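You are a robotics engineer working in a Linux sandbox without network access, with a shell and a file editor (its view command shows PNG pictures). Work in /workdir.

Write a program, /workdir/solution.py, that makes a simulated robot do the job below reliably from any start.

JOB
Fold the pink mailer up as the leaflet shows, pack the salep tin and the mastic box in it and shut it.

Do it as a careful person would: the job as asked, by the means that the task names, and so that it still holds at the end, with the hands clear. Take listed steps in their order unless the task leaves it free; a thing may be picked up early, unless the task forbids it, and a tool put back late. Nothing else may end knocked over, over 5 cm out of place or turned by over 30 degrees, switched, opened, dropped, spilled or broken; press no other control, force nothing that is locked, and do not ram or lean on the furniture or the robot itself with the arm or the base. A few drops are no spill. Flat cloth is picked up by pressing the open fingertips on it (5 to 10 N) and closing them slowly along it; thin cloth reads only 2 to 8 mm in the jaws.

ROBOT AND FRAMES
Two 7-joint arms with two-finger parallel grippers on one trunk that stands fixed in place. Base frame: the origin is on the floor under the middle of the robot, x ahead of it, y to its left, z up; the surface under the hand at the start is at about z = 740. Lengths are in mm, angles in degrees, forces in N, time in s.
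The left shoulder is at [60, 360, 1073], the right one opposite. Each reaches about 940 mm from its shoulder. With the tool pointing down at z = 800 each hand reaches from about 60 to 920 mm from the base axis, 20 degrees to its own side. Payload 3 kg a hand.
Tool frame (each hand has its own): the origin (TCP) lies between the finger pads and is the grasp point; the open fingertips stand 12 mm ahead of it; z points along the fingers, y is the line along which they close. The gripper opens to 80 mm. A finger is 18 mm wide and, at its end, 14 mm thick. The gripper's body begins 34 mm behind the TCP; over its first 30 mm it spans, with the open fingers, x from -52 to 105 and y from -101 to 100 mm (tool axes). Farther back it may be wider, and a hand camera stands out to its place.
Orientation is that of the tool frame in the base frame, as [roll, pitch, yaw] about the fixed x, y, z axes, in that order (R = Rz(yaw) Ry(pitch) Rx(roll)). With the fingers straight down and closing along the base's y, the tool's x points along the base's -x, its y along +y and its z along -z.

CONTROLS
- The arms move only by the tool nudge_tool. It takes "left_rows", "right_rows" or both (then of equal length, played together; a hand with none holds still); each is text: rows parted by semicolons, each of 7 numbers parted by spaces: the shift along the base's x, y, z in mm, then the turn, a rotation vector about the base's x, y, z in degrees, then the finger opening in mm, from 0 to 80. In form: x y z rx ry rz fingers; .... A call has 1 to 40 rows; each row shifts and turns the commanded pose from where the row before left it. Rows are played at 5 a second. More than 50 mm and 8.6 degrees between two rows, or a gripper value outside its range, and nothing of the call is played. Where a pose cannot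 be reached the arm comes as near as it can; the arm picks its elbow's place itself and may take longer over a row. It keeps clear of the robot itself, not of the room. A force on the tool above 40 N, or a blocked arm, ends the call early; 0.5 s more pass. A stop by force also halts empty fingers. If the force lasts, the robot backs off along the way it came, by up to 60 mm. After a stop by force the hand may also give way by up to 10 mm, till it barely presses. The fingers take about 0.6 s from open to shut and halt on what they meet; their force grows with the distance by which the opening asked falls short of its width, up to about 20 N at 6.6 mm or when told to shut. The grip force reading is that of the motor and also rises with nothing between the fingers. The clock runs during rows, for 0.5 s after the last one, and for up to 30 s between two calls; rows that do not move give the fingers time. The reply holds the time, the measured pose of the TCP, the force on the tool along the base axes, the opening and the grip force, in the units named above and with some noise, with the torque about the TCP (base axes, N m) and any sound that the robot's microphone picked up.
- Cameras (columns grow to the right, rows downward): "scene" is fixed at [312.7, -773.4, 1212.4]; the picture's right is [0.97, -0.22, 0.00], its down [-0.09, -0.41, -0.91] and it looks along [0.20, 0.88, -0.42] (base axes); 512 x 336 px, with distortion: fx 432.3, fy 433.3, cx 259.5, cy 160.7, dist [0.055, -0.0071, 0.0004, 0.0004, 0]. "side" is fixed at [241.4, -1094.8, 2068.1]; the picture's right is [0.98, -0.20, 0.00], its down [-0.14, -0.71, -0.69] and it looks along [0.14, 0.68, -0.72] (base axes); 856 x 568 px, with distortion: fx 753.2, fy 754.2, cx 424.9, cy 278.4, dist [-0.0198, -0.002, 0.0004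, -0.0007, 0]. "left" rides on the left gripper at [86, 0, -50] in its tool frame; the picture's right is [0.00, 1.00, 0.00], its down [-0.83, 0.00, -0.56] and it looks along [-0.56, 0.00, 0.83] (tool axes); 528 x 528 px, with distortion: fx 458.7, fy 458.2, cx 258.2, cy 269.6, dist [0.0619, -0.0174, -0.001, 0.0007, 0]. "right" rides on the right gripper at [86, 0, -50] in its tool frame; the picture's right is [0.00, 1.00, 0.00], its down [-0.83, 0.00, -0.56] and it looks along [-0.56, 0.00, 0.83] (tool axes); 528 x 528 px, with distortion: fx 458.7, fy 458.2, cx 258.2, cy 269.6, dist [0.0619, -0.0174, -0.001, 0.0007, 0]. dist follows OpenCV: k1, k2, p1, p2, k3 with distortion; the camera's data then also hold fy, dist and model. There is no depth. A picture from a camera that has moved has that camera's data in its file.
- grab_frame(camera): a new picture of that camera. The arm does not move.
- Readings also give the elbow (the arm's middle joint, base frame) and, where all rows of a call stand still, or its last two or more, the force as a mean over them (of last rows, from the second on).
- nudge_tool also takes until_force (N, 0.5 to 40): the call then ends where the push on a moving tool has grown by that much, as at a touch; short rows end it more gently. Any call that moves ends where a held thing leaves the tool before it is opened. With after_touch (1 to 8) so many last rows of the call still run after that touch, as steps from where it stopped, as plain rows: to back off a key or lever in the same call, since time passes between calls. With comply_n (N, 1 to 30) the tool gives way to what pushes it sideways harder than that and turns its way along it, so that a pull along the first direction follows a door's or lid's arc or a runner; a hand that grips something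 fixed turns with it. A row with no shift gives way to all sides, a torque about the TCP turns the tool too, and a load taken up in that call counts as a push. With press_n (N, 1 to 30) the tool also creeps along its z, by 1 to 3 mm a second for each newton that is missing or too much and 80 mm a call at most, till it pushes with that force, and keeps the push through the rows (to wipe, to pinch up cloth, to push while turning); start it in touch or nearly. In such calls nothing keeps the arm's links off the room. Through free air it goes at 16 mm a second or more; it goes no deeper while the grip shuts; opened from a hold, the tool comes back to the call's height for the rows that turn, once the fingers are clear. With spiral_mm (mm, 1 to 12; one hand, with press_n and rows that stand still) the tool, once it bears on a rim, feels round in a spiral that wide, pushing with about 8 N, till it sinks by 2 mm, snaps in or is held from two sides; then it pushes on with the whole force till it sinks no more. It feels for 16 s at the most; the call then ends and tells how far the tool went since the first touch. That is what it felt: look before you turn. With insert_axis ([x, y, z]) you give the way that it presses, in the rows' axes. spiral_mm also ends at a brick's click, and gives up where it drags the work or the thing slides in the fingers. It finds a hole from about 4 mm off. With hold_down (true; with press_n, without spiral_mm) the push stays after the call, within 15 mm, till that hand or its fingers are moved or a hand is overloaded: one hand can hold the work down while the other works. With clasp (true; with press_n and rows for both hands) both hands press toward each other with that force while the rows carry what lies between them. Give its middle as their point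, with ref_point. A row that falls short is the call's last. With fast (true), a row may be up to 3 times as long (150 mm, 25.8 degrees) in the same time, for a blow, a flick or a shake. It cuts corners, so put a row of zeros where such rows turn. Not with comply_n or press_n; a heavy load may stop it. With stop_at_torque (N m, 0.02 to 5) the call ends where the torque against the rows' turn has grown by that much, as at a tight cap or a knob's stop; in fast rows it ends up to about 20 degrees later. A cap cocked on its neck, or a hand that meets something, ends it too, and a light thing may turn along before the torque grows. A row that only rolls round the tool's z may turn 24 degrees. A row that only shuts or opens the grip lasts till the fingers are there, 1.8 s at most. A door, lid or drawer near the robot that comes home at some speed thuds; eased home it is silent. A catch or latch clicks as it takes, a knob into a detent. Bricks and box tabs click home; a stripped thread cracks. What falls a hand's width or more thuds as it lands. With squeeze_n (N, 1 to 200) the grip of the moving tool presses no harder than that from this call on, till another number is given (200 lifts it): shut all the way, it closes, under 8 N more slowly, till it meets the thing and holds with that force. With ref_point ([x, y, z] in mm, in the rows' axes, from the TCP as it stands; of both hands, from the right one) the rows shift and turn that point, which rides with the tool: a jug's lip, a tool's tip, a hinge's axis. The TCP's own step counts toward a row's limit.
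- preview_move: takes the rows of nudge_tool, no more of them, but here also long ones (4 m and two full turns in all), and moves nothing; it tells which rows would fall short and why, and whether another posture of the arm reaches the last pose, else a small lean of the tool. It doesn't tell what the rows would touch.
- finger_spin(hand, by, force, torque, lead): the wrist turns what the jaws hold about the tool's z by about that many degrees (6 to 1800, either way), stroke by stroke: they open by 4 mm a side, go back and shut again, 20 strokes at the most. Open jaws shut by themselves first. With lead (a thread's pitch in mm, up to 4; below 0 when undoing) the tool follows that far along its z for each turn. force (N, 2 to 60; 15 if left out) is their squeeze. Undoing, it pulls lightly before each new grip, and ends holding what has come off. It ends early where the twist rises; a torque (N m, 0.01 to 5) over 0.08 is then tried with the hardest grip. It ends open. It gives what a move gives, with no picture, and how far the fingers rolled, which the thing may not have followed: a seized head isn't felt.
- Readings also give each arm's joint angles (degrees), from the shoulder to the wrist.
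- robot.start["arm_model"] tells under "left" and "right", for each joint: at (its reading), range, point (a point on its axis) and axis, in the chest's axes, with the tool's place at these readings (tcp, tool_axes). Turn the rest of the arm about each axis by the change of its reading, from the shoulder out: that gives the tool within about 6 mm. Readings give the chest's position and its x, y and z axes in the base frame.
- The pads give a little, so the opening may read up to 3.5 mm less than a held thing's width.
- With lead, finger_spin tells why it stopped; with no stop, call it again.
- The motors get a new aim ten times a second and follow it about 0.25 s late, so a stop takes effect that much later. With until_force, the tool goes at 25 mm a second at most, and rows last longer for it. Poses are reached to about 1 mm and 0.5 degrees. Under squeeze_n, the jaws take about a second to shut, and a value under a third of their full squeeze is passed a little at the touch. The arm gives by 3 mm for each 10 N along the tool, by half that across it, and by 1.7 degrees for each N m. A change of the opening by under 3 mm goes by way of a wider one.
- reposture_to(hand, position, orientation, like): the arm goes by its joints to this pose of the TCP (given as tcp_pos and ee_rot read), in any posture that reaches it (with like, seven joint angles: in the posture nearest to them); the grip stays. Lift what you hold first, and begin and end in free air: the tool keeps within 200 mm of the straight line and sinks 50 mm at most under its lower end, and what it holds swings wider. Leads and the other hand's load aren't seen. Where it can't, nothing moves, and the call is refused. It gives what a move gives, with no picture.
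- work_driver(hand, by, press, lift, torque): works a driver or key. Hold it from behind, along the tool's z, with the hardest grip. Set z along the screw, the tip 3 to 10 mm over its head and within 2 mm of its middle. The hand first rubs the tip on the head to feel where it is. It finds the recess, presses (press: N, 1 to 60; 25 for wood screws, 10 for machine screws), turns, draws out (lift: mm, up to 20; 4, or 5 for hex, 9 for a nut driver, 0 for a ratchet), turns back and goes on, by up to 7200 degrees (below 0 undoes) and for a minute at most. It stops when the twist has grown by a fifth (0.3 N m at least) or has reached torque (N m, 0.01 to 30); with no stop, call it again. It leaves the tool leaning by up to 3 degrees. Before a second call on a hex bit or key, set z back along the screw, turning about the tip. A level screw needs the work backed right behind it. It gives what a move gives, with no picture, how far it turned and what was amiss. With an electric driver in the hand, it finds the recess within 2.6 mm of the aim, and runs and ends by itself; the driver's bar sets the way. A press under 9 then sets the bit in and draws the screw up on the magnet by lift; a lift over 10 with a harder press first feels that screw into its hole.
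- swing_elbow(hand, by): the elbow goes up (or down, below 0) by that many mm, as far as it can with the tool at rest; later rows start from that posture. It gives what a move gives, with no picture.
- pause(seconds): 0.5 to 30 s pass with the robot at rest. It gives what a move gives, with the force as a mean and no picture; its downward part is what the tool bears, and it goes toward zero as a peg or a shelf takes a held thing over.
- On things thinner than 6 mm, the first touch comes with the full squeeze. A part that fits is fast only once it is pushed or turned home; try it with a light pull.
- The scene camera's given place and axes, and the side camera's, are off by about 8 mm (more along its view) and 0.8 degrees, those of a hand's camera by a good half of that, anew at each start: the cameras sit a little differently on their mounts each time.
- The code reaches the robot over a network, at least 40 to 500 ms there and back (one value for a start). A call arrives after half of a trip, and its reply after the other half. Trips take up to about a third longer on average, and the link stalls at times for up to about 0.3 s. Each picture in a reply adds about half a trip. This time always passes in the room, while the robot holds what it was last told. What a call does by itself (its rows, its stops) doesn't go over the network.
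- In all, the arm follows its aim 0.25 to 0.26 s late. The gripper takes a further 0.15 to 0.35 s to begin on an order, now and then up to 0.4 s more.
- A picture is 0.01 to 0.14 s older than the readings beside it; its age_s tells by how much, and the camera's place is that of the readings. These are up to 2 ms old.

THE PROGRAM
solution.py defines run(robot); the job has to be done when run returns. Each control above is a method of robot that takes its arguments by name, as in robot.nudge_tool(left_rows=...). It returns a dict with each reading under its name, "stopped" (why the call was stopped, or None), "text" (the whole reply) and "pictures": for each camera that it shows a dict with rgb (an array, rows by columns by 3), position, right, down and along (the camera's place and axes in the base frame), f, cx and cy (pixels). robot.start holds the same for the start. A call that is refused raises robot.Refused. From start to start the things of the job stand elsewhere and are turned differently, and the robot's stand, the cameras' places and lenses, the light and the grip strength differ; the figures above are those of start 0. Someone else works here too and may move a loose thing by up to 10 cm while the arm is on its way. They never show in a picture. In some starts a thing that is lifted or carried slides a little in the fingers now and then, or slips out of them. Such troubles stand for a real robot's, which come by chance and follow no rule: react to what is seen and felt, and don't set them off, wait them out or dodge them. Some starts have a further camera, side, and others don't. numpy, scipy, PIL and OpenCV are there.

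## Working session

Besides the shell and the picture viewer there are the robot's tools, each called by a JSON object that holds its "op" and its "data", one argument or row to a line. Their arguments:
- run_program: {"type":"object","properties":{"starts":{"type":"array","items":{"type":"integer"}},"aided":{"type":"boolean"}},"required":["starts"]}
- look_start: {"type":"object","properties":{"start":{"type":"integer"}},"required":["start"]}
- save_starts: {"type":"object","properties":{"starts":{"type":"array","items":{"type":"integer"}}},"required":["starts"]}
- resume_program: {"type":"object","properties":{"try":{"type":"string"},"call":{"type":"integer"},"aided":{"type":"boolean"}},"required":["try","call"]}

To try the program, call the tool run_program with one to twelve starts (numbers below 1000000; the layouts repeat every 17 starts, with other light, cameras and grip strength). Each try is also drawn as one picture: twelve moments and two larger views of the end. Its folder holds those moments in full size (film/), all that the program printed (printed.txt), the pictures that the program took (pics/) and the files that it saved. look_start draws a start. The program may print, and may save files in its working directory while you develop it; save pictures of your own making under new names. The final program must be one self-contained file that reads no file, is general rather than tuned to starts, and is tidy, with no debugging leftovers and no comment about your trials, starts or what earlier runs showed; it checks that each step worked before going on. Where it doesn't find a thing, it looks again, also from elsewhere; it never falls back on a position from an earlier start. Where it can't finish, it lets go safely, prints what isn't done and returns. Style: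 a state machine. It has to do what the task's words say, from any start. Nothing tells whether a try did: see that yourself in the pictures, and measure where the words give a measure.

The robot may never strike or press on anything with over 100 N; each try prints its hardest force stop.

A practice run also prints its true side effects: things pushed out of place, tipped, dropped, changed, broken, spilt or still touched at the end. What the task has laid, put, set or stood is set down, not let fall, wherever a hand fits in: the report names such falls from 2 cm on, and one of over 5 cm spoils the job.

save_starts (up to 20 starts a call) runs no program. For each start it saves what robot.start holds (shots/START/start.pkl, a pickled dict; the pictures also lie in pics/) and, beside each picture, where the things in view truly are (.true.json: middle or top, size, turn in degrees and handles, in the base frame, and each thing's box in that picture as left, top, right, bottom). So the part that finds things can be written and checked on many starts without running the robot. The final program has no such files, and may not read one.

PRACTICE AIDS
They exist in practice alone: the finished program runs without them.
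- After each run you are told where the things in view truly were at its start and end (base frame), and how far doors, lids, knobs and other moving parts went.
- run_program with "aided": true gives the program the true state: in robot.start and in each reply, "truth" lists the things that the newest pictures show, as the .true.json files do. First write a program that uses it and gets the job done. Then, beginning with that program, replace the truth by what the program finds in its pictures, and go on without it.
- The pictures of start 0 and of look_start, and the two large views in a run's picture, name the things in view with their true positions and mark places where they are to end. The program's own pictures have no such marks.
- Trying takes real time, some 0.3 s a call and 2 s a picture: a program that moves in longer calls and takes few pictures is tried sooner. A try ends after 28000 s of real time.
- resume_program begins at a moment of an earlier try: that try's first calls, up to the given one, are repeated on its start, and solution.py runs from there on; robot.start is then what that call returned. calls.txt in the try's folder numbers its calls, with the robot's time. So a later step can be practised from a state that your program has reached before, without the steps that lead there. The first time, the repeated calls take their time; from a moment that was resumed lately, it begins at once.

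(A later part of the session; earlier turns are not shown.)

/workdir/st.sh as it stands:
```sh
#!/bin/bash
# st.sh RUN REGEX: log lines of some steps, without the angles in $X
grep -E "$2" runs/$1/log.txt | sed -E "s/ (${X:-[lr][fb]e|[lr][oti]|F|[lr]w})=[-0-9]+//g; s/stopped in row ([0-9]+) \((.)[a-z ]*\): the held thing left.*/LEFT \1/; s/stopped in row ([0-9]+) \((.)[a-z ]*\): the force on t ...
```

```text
truly, parts that move: pink mailer left lid wing turns from 90 (shut) to 0 (open) degrees: 0 at the start, 0 to 154.7 on the way, 90.6 at the end; pink mailer tuck flap turns from 90 (shut) to 0 (open) degrees: -0 at the start, -24.9 to 118.2 on the way, 88.4 at the end; pink mailer right front ear turns from 90 (shut) to 0 (open) degrees: -0 at the start, -27.6 to 144.1 on the way, 89.5 at the end; pink mailer lid turns from 90 (shut) to 0 (open) degrees: -0 at the start, -43.3 to 91.1 on the way, 91.1 at the end; pink mailer right inner wall turns from 90 (shut) to 0 (open) degrees: 0 at the start, 0 to 135.9 on the way, 100.9 at the end; pink mailer left back ear turns from 90 (shut) to 0 (open) degrees: 0 at the start, -32.8 to 142.6 on the way, 89.5 at the end; pink mailer right wall top turns from 90 (shut) to 0 (open) degrees: 0 at the start, -5.1 to 98.1 on the way, 78.3 at the end; pink mailer right outer wall turns from 90 (shut) to 0 (open) degrees: -0 at the start, -0 to 90.5 on the way, 89.6 at the end
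Could not fold the first side wall: the look afterwards does not show it done.
The mailer is folded, packed and shut.

start 25: the program ran to its end; ended at 1047 s after 496 calls; force stops 1, the hardest at 40 N; side effects: none; picture: runs/058_start25/film.png
truly, at the start (base frame, mm): pink mailer middle [636.0, -12.0, 741.0], turned 10.0 degrees; salep tin middle [531.0, 414.0, 748.0], turned -121.0 degrees; pink mailer inside top [635.0, -8.0, 743.0], turned 10.0 degrees; mastic box middle [541.0, -232.0, 748.0], turned -79.0 degrees; pink mailer tuck flap middle [591.0, 234.0, 741.0], turned to -0.0 degrees (shut 90.0, open 0.0); pink mailer left lid wing middle [509.0, 138.0, 741.0], turned to 0.0 degrees (shut 90.0, open 0.0); pink mailer lid middle [605.0, 155.0, 741.0], turned to -0.0 degrees (shut 90.0, open 0.0); pink mailer right lid wing middle [702.0, 174.0, 741.0], turned to 0.0 degrees (shut 90.0, open 0.0); pink mailer back wall middle [621.0, 73.0, 741.0], turned to -0.0 degrees (shut 90.0, open 0.0); pink mailer left back ear middle [513.0, 51.0, 741.0], turned to 0.0 degrees (shut 90.0, open 0.0); pink mailer right back ear middle [729.0, 91.0, 741.0], turned to 0.0 degrees (shut 90.0, open 0.0); pink mailer front wall middle [651.0, -96.0, 741.0], turned to 0.0 degrees (shut 90.0, open 0.0); pink mailer left front ear middle [543.0, -114.0, 741.0], turned to -0.0 degrees (shut 90.0, open 0.0); pink mailer left outer wall middle [520.0, -33.0, 741.0], turned to -0.0 degrees (shut 90.0, open 0.0); pink mailer left wall top middle [489.0, -39.0, 741.0], turned to 0.0 degrees (shut 90.0, open 0.0); pink mailer right front ear middle [759.0, -75.0, 741.0], turned to -0.0 degrees (shut 90.0, open 0.0)
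truly, at the end (base frame, mm): pink mailer middle [519.0, 70.0, 741.0], turned -76.0 degrees; salep tin middle [517.0, 103.0, 751.0], turned -166.0 degrees; pink mailer inside top [523.0, 71.0, 743.0], turned -76.0 degrees; mastic box middle [527.0, 51.0, 751.0], turned 14.0 degrees; pink mailer left wall top middle [498.0, 153.0, 800.0], turned to 86.4 degrees (shut 90.0, open 0.0); pink mailer left back ear middle [528.0, 160.0, 769.0], turned to 89.5 degrees (shut 90.0, open 0.0); pink mailer left outer wall middle [497.0, 156.0, 771.0], turned to 89.5 degrees (shut 90.0, open 0.0); pink mailer left lid wing middle [501.0, 145.0, 776.0], turned to 90.2 degrees (shut 90.0, open 0.0); pink mailer left inner wall middle [499.0, 149.0, 771.0], turned to 92.9 degrees (shut 90.0, open 0.0); pink mailer left front ear middle [466.0, 144.0, 771.0], turned to 89.5 degrees (shut 90.0, open 0.0); pink mailer lid middle [520.0, 70.0, 797.0], turned to 91.6 degrees (shut 90.0, open 0.0); pink mailer back wall middle [573.0, 84.0, 771.0], turned to 90.8 degrees (shut 90.0, open 0.0); pink mailer tuck flap middle [467.0, 57.0, 769.0], turned to 87.9 degrees (shut 90.0, open 0.0); pink mailer front wall middle [462.0, 56.0, 770.0], turned to 86.1 degrees (shut 90.0, open 0.0); pink mailer right wall top middle [540.0, -13.0, 800.0], turned to 80.7 degrees (shut 90.0, open 0.0); pink mailer right front ear middle [507.0, -21.0, 771.0], turned to 89.5 degrees (shut 90.0, open 0.0)
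truly, parts that move: pink mailer tuck flap turns from 90 (shut) to 0 (open) degrees: -0 at the start, -25.3 to 119 on the way, 87.9 at the end; pink mailer left lid wing turns from 90 (shut) to 0 (open) degrees: 0 at the start, 0 to 154.2 on the way, 90.2 at the end; pink mailer lid turns from 90 (shut) to 0 (open) degrees: -0 at the start, -40.9 to 91.6 on the way, 91.6 at the end; pink mailer right lid wing turns from 90 (shut) to 0 (open) degrees: 0 at the start, 0 to 153.4 on the way, 89.8 at the end; pink mailer back wall turns from 90 (shut) to 0 (open) degrees: -0 at the start, -0 to 148.6 on the way, 90.8 at the end; pink mailer left back ear turns from 90 (shut) to 0 (open) degrees: 0 at the start, -29.5 to 142.3 on the way, 89.5 at the end; pink mailer right back ear turns from 90 (shut) to 0 (open) degrees: 0 at the start, -29.5 to 144 on the way, 89.5 at the end; pink mailer front wall turns from 90 (shut) to 0 (open) degrees: 0 at the start, 0 to 148.8 on the way, 86.1 at the end
Could not fold the first wing: the wing does not give.
The mailer is folded, packed and shut.
```

```bash
cd /workdir; X='[lr][fb]e|[lr][oti]|F' W=200 ./st.sh 058_start22 "^#[0-9]+ (fold_wing)|SETBACK" | head -36; echo; X='[lr][fb]e|[lr][oti]|F' W=200 ./st.sh 058_start25 "^#[0-9]+ (fold_wing)|SETBACK" | head -20; grep -n "passed its limit at 4" runs/058_start*/log.txt | sed -E 's/ [A-Za-z]+=[-0-9]+//g' | cut -c1-200; grep -c "out of reach" runs/058*/log.txt | grep -v ":0"
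```

```text
#317 fold_wing R[128.9 107.0 98.2] f[-0.5 0.3 0.2] g36.3 | | m 497 -62 y-90 
#318 fold_wing R[89.4 84.8 108.3] f[1.8 0.3 0.6] g36.3 | LID=4 rw=9 | m 481 -66 743 y-99 t1 stopped in row 16 (right hand): the force on the tool changed by as much as was asked; the commanded pose no
SETBACK the wing does not give
#337 fold_wing R[127.7 96.3 96.9] f[-0.6 0.2 -0.1] g35.7 | rw=1 | m 474 -69 y-103 
#338 fold_wing R[86.0 86.4 108.0] f[2.2 2.1 0.0] g35.4 | LID=4 rw=7 | m 452 -70 744 y-115 t2 stopped in row 16 (right hand): the force on the tool changed by as much as was asked; the commanded pose n
SETBACK the wing does not give
#358 fold_wing R[129.0 95.1 98.6] f[0.5 -0.5 -0.1] g36.1 | rw=2 | m 445 -72 y-118 
#359 fold_wing R[71.4 50.9 107.8] f[1.4 -0.3 -1.0] g36.1 | rw=125 | m 441 -73 747 y-121 t3 
#360 fold_wing R[62.2 46.7 107.9] f[1.2 0.3 -0.7] g36.1 | B=91 LID=-3 rw=135 | m 444 -74 744 y-119 t2 
#361 fold_wing R[62.3 47.0 108.2] f[0.4 0.5 -0.6] g16.3 | rw=154 | m 444 -74 744 y-119 t1 
#362 fold_wing R[62.0 47.1 108.5] f[-0.9 -0.5 -0.3] g36.5 | rw=140 | m 444 -74 742 y-119 t1 
#363 fold_wing R[143.1 42.2 107.5] f[0.8 -0.7 0.4] g36.0 | rw=90 | m 444 -74 742 y-119 
#384 fold_wing L[-127.2 98.5 99.3] f[-0.9 -0.5 -0.1] g36.3 | rw=90 | m 444 -73 y-118 
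#385 fold_wing L[-87.2 85.5 109.3] f[-2.8 1.3 0.5] g36.1 | LID=4 lw=8 rw=90 | m 429 -59 744 y-107 t2 stopped in row 16 (left hand): the force on the tool changed by as much as was asked; the commanded
SETBACK the wing does not give
#404 fold_wing L[-127.3 94.3 99.8] f[-0.6 -0.6 -0.4] g35.7 | lw=2 rw=90 | m 425 -53 y-104 
#405 fold_wing L[-68.8 50.5 110.4] f[-1.4 -0.4 -0.8] g35.7 | LID=-3 lw=130 rw=90 | m 422 -49 745 y-101 t2 
#406 fold_wing L[-59.9 48.1 109.7] f[-1.2 -0.1 0.1] g35.7 | LID=-3 lw=140 rw=90 | m 425 -50 744 y-103 t1 
#407 fold_wing L[-60.3 48.1 109.8] f[-1.1 0.2 0.9] g15.7 | lw=156 rw=90 | m 425 -50 743 y-103 t1 
#408 fold_wing L[-60.0 48.1 109.9] f[0.5 -1.3 0.7] g35.9 | lw=143 rw=90 | m 425 -50 742 y-103 
#409 fold_wing L[-141.5 42.8 108.7] f[0.5 0.7 -0.1] g35.8 | lw=92 rw=90 | m 425 -50 y-103 
SETBACK INJECTED

#322 fold_wing L[-128.7 107.5 98.8] f[-0.4 0.5 -0.6] g35.8 | | m 541 61 y-90 
#323 fold_wing L[-86.9 85.6 109.9] f[-3.1 1.8 0.2] g35.8 | LID=4 lw=8 | m 525 66 745 y-80 t2 stopped in row 17 (left hand): the force on the tool changed by as much as was asked; the commanded pose no
SETBACK the wing does not give
#344 fold_wing L[-128.3 97.0 98.2] f[0.0 0.2 0.2] g35.7 | lw=2 | m 519 70 y-77 
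#345 fold_wing L[-73.4 50.8 108.7] f[-2.8 0.0 -0.1] g35.7 | lw=119 | m 516 71 748 y-75 t4 
#346 fold_wing L[-62.5 50.1 108.3] f[-0.9 -0.1 0.0] g36.1 | B=91 LID=-3 lw=138 | m 518 71 745 y-76 t2 
#347 fold_wing L[-63.5 48.7 108.6] f[-0.8 0.5 0.2] g15.3 | lw=154 | m 519 71 744 y-77 t2 
#348 fold_wing L[-63.7 48.4 108.7] f[-0.7 -0.4 1.3] g36.3 | lw=139 | m 519 71 743 y-77 t1 
#349 fold_wing L[-144.6 40.8 107.3] f[-0.7 0.1 0.1] g36.3 | lw=90 | m 519 71 742 y-77 
#367 fold_wing R[127.2 100.9 97.9] f[0.8 -0.5 -0.1] g36.1 | lw=90 | m 519 71 y-77 
#368 fold_wing R[71.6 53.3 109.7] f[3.6 -0.4 0.2] g36.1 | lw=90 rw=124 | m 518 68 748 y-79 t4 
#369 fold_wing R[62.5 50.6 109.3] f[1.0 -0.5 0.1] g36.2 | LID=-3 lw=90 rw=138 | m 520 70 745 y-77 t2 
#370 fold_wing R[63.3 48.9 109.4] f[0.6 0.0 0.9] g15.8 | lw=90 rw=153 | m 521 70 744 y-76 t2 
#371 fold_wing R[62.6 49.0 108.8] f[0.1 -1.3 0.6] g35.8 | lw=90 rw=140 | m 521 70 743 y-76 t1 
#372 fold_wing R[144.7 41.3 107.8] f[0.2 0.0 0.1] g35.8 | lw=90 rw=90 | m 521 70 742 y-76 
runs/058_start17/log.txt:68:#60 lift_flap:1021 L[-22.5 -114.9 49.9] f[-0.8 1.0 0.7] g0.0 | | m 539 60 741 y-177 t0 stopped in row 15 (right hand): the force on the tool passed its limit at 40 N (the r
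runs/058_start25/log.txt:221:#203 square_back:1175 R[86.3 22.4 44.4] f[-1.2 -0.2 -0.4] g2.8 | | m 529 59 742 y-90 t0 stopped in row 1 (left hand): the force on the tool passed its limit at 40 N (the r
```

```bash
cd /workdir; for s in 19 20 22 24 27 28 31 32 33 17 26 25; do echo "== $s"; grep -E "^EYES" runs/058_start$s/log.txt | sed -E 's/[lr][ti] [0-9]+\/[-0-9]+ ?//g' | awk '{n=split($0,a,"|"); bad=0; if($0~/False/)bad=1; if($0~/pink/){m=split(a[2],w," "); for(i=2;i<=m;i+=2){split(w[i],v,"/"); d=v[1]-v[2]; if(d>6||d<-6)bad=1}} for(i=1;i<=NF;i++) if($i=="d" && ($(i+1)^2+$(i+2)^2>6 || $(i+3)^2>2.5) && $2!="seek" && $2!="turn") bad=1; if(bad)print}' | cut -c6-150; done
```

```text
== 19
seek find salep  False 33/33 0.2s
seek find mastic False None 0.0s
get_ready follow pink m True 237/244 0.6s d 2.7 -0.5 -0.2 |
fold_tuck follow pink m True 825/874 1.6s d 2.6 0.7 -0.1 |
pick follow salep  True 72/72 0.1s d -4.1 0.3 -0.3 | in box [-451.5 203.9 8.0] -133 tilt 0
pick follow salep  True 72/72 0.1s d -3.7 0.4 -0.3 | in box [-451.5 203.9 8.0] -133 tilt 0
stow follow pink m True 418/442 0.7s d 2.6 1.0 -0.1 |
stow follow salep  True 22/22 0.1s d -2.4 1.1 0.1 | in box [-16.7 -2.9 77.0] -91 tilt 0
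leave follow pink m True 830/873 1.4s d 2.6 0.5 -0.1 |
trace follow salep  True 70/72 0.0s d -3.3 0.6 0.9 | in box [-33.5 2.8 11.0] -91 tilt 0
leave follow pink m True 832/885 1.0s d 2.5 0.7 -0.2 |
shut_lid follow pink m True 464/497 1.5s d 2.5 0.5 -0.1 |
== 20
pick follow salep  True 72/72 0.1s d -4.2 -2.0 0.3 | in box [-306.5 -199.2 8.0] -115 tilt 0
pick follow salep  True 42/42 0.1s d -2.1 -2.8 2.1 | in box [-343.2 -117.9 8.0] -113 tilt 0
pick follow salep  True 72/72 0.1s d -2.8 -1.7 0.9 | in box [-343.2 -117.9 8.0] -113 tilt 0
pick follow mastic True 64/64 0.1s d -3.4 -3.2 0.7 | in box [290.6 124.0 8.0] 47 tilt 0
pick follow mastic True 64/64 0.1s d -2.2 -3.8 0.8 | in box [290.6 124.0 8.0] 47 tilt 0
fold_side follow pink m True 561/603 4.6s d -0.1 0.7 0.3 |rfe 70/84 rbe 87/83 
get_ready follow pink m True 232/242 0.6s d -1.8 0.1 0.2 |rfe 70/84 
stow follow mastic True 16/16 0.0s d 2.9 0.3 0.3 | in box [20.5 -1.1 77.0] 90 tilt 0
trace follow mastic True 62/64 0.0s d 2.7 1.1 -0.1 | in box [22.6 0.2 11.0] 90 tilt 0
== 22
pick follow salep  True 72/72 0.0s d 0.5 4.5 -0.6 | in box [-330.5 -131.1 8.0] -159 tilt 0
pick follow salep  True 72/72 0.1s d -0.4 4.4 -0.5 | in box [-330.5 -131.1 8.0] -159 tilt 0
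pick follow mastic True 64/64 0.1s d 2.9 0.1 0.2 | in box [297.9 186.2 8.0] 102 tilt 0
pick follow mastic True 64/64 0.1s d 2.5 -0.0 0.2 | in box [297.9 186.2 8.0] 102 tilt 0
trace follow mastic True 64/64 0.1s d 3.2 0.6 0.8 | in box [20.9 1.0 11.0] 89 tilt 0
recover follow pink m True 612/663 4.2s d 0.7 0.5 0.2 |lbe 86/90 rw 67/90
get_ready follow pink m True 246/285 0.6s d 0.8 0.4 0.3 |T 62/66 lbe 86/90 rw 67/90
== 24
seek find salep  False 21/21 0.1s
pick follow mastic True 62/64 0.1s d 1.6 3.2 0.3 | in box [286.8 102.1 8.0] 144 tilt 0
pick follow mastic True 30/30 0.1s d -1.6 2.3 0.5 | in box [299.3 33.4 8.0] 136 tilt 0
pick follow mastic True 62/64 0.1s d 0.4 3.6 0.5 | in box [299.3 33.4 8.0] 136 tilt 0
trace follow mastic True 59/64 0.1s d 1.4 2.4 0.2 | in box [21.6 3.3 11.0] 90 tilt 0
== 27
seek find salep  False None 0.0s
pick follow mastic True 58/64 0.0s d 6.4 0.8 0.4 | in box [239.1 216.1 8.0] -63 tilt 0
pick follow mastic True 63/64 0.1s d 5.6 -0.3 0.3 | in box [239.1 216.1 8.0] -63 tilt 0
pick follow salep  True 72/72 0.1s d 2.8 -0.5 0.6 | in box [-516.0 2.7 8.0] -0 tilt 0
pick follow mastic True 64/64 0.1s d -3.2 0.4 0.3 | in box [318.5 62.7 8.0] -91 tilt 0
pick follow mastic True 64/64 0.0s d -2.8 0.7 0.4 | in box [318.5 62.7 8.0] -91 tilt 0
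stow follow mastic True 16/16 0.0s d -3.2 0.7 0.4 | in box [22.1 -1.6 76.0] -90 tilt 0
trace follow mastic True 56/64 0.1s d -4.0 0.7 0.2 | in box [22.0 1.4 11.0] -90 tilt 0
== 28
seek find salep  False 23/23 0.2s
pick follow mastic True 62/64 0.1s d 1.0 3.0 0.1 | in box [21.4 -194.8 8.0] 3 tilt 0
pick follow mastic True 62/64 0.0s d 1.1 3.1 0.1 | in box [21.4 -194.8 8.0] 3 tilt 0
== 31
pick follow salep  True 70/72 0.0s d 3.4 2.9 0.1 | in box [212.7 207.7 8.0] 35 tilt 0
pick follow salep  True 72/72 0.1s d 3.7 2.5 0.1 | in box [212.7 207.7 8.0] 35 tilt 0
pick follow mastic True 64/64 0.1s d 3.1 -1.4 -0.3 | in box [-91.7 -334.8 8.0] 46 tilt 0
pick follow mastic True 64/64 0.1s d 3.0 -1.1 -0.2 | in box [-91.7 -334.8 8.0] 46 tilt 0
stow follow salep  True 19/25 0.1s d -2.0 -1.5 0.9 | in box [-18.8 2.2 76.0] 89 tilt 0
trace follow mastic True 64/64 0.1s d 1.5 2.4 0.8 | in box [21.3 4.0 11.0] 89 tilt 0
== 32
pick follow salep  True 72/72 0.1s d -5.9 -6.6 -0.1 | in box [67.0 -247.6 8.0] -163 tilt 0
pick follow salep  True 72/72 0.1s d -8.0 -5.7 -0.1 | in box [67.0 -247.6 8.0] -163 tilt 0
pick follow mastic True 64/64 0.1s d 1.8 2.2 0.2 | in box [11.0 311.1 8.0] -19 tilt 0
pick follow mastic True 64/64 0.0s d 0.7 2.6 0.1 | in box [11.0 311.1 8.0] -19 tilt 0
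== 33
pick follow salep  True 72/72 0.1s d -2.6 -3.3 0.5 | in box [-273.7 59.2 8.0] -136 tilt 0
pick follow salep  True 72/72 0.1s d -1.7 -3.4 0.7 | in box [-273.7 59.2 8.0] -136 tilt 0
pick follow mastic True 64/64 0.1s d 3.8 -0.3 -0.3 | in box [359.0 80.6 8.0] -43 tilt 0
pick follow mastic True 64/64 0.1s d 2.7 -0.7 -0.3 | in box [359.0 80.6 8.0] -43 tilt 0
== 17
pick follow mastic True 56/64 0.1s d -0.0 -4.3 -0.4 | in box [249.5 350.0 8.0] -47 tilt 0
pick follow mastic True 64/64 0.1s d 0.3 -5.0 0.2 | in box [249.5 350.0 8.0] -47 tilt 0
pick follow salep  True 40/42 0.1s d 0.8 2.7 0.1 | in box [-409.3 -94.9 8.0] -18 tilt 0
== 26
seek find mastic False None 0.0s
pick follow salep  True 72/72 0.1s d -0.3 5.6 0.5 | in box [-390.8 148.4 8.0] -106 tilt 0
pick follow salep  True 72/72 0.1s d 0.2 5.5 0.1 | in box [-390.8 148.4 8.0] -106 tilt 0
fold_side follow pink m True 597/659 14.6s d -0.1 0.1 0.1 |rfe 64/84 rbe 63/83 
recover follow pink m True 591/659 6.1s d 0.0 0.3 0.1 |rfe 63/84 rbe 63/83 
== 25
seek find salep  False 25/27 0.2s
pick follow mastic True 64/64 0.1s d 4.2 2.3 0.0 | in box [-134.1 -193.5 8.0] -89 tilt 0
pick follow mastic True 64/64 0.1s d 4.8 2.9 0.1 | in box [-134.1 -193.5 8.0] -89 tilt 0
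fold_wing follow pink m True 243/264 2.9s d -1.1 1.1 -0.1 |T -11/1 lw 94/90
trace follow mastic True 64/64 0.1s d 1.8 2.3 -0.1 | in box [21.5 2.6 11.0] 90 tilt 0
```

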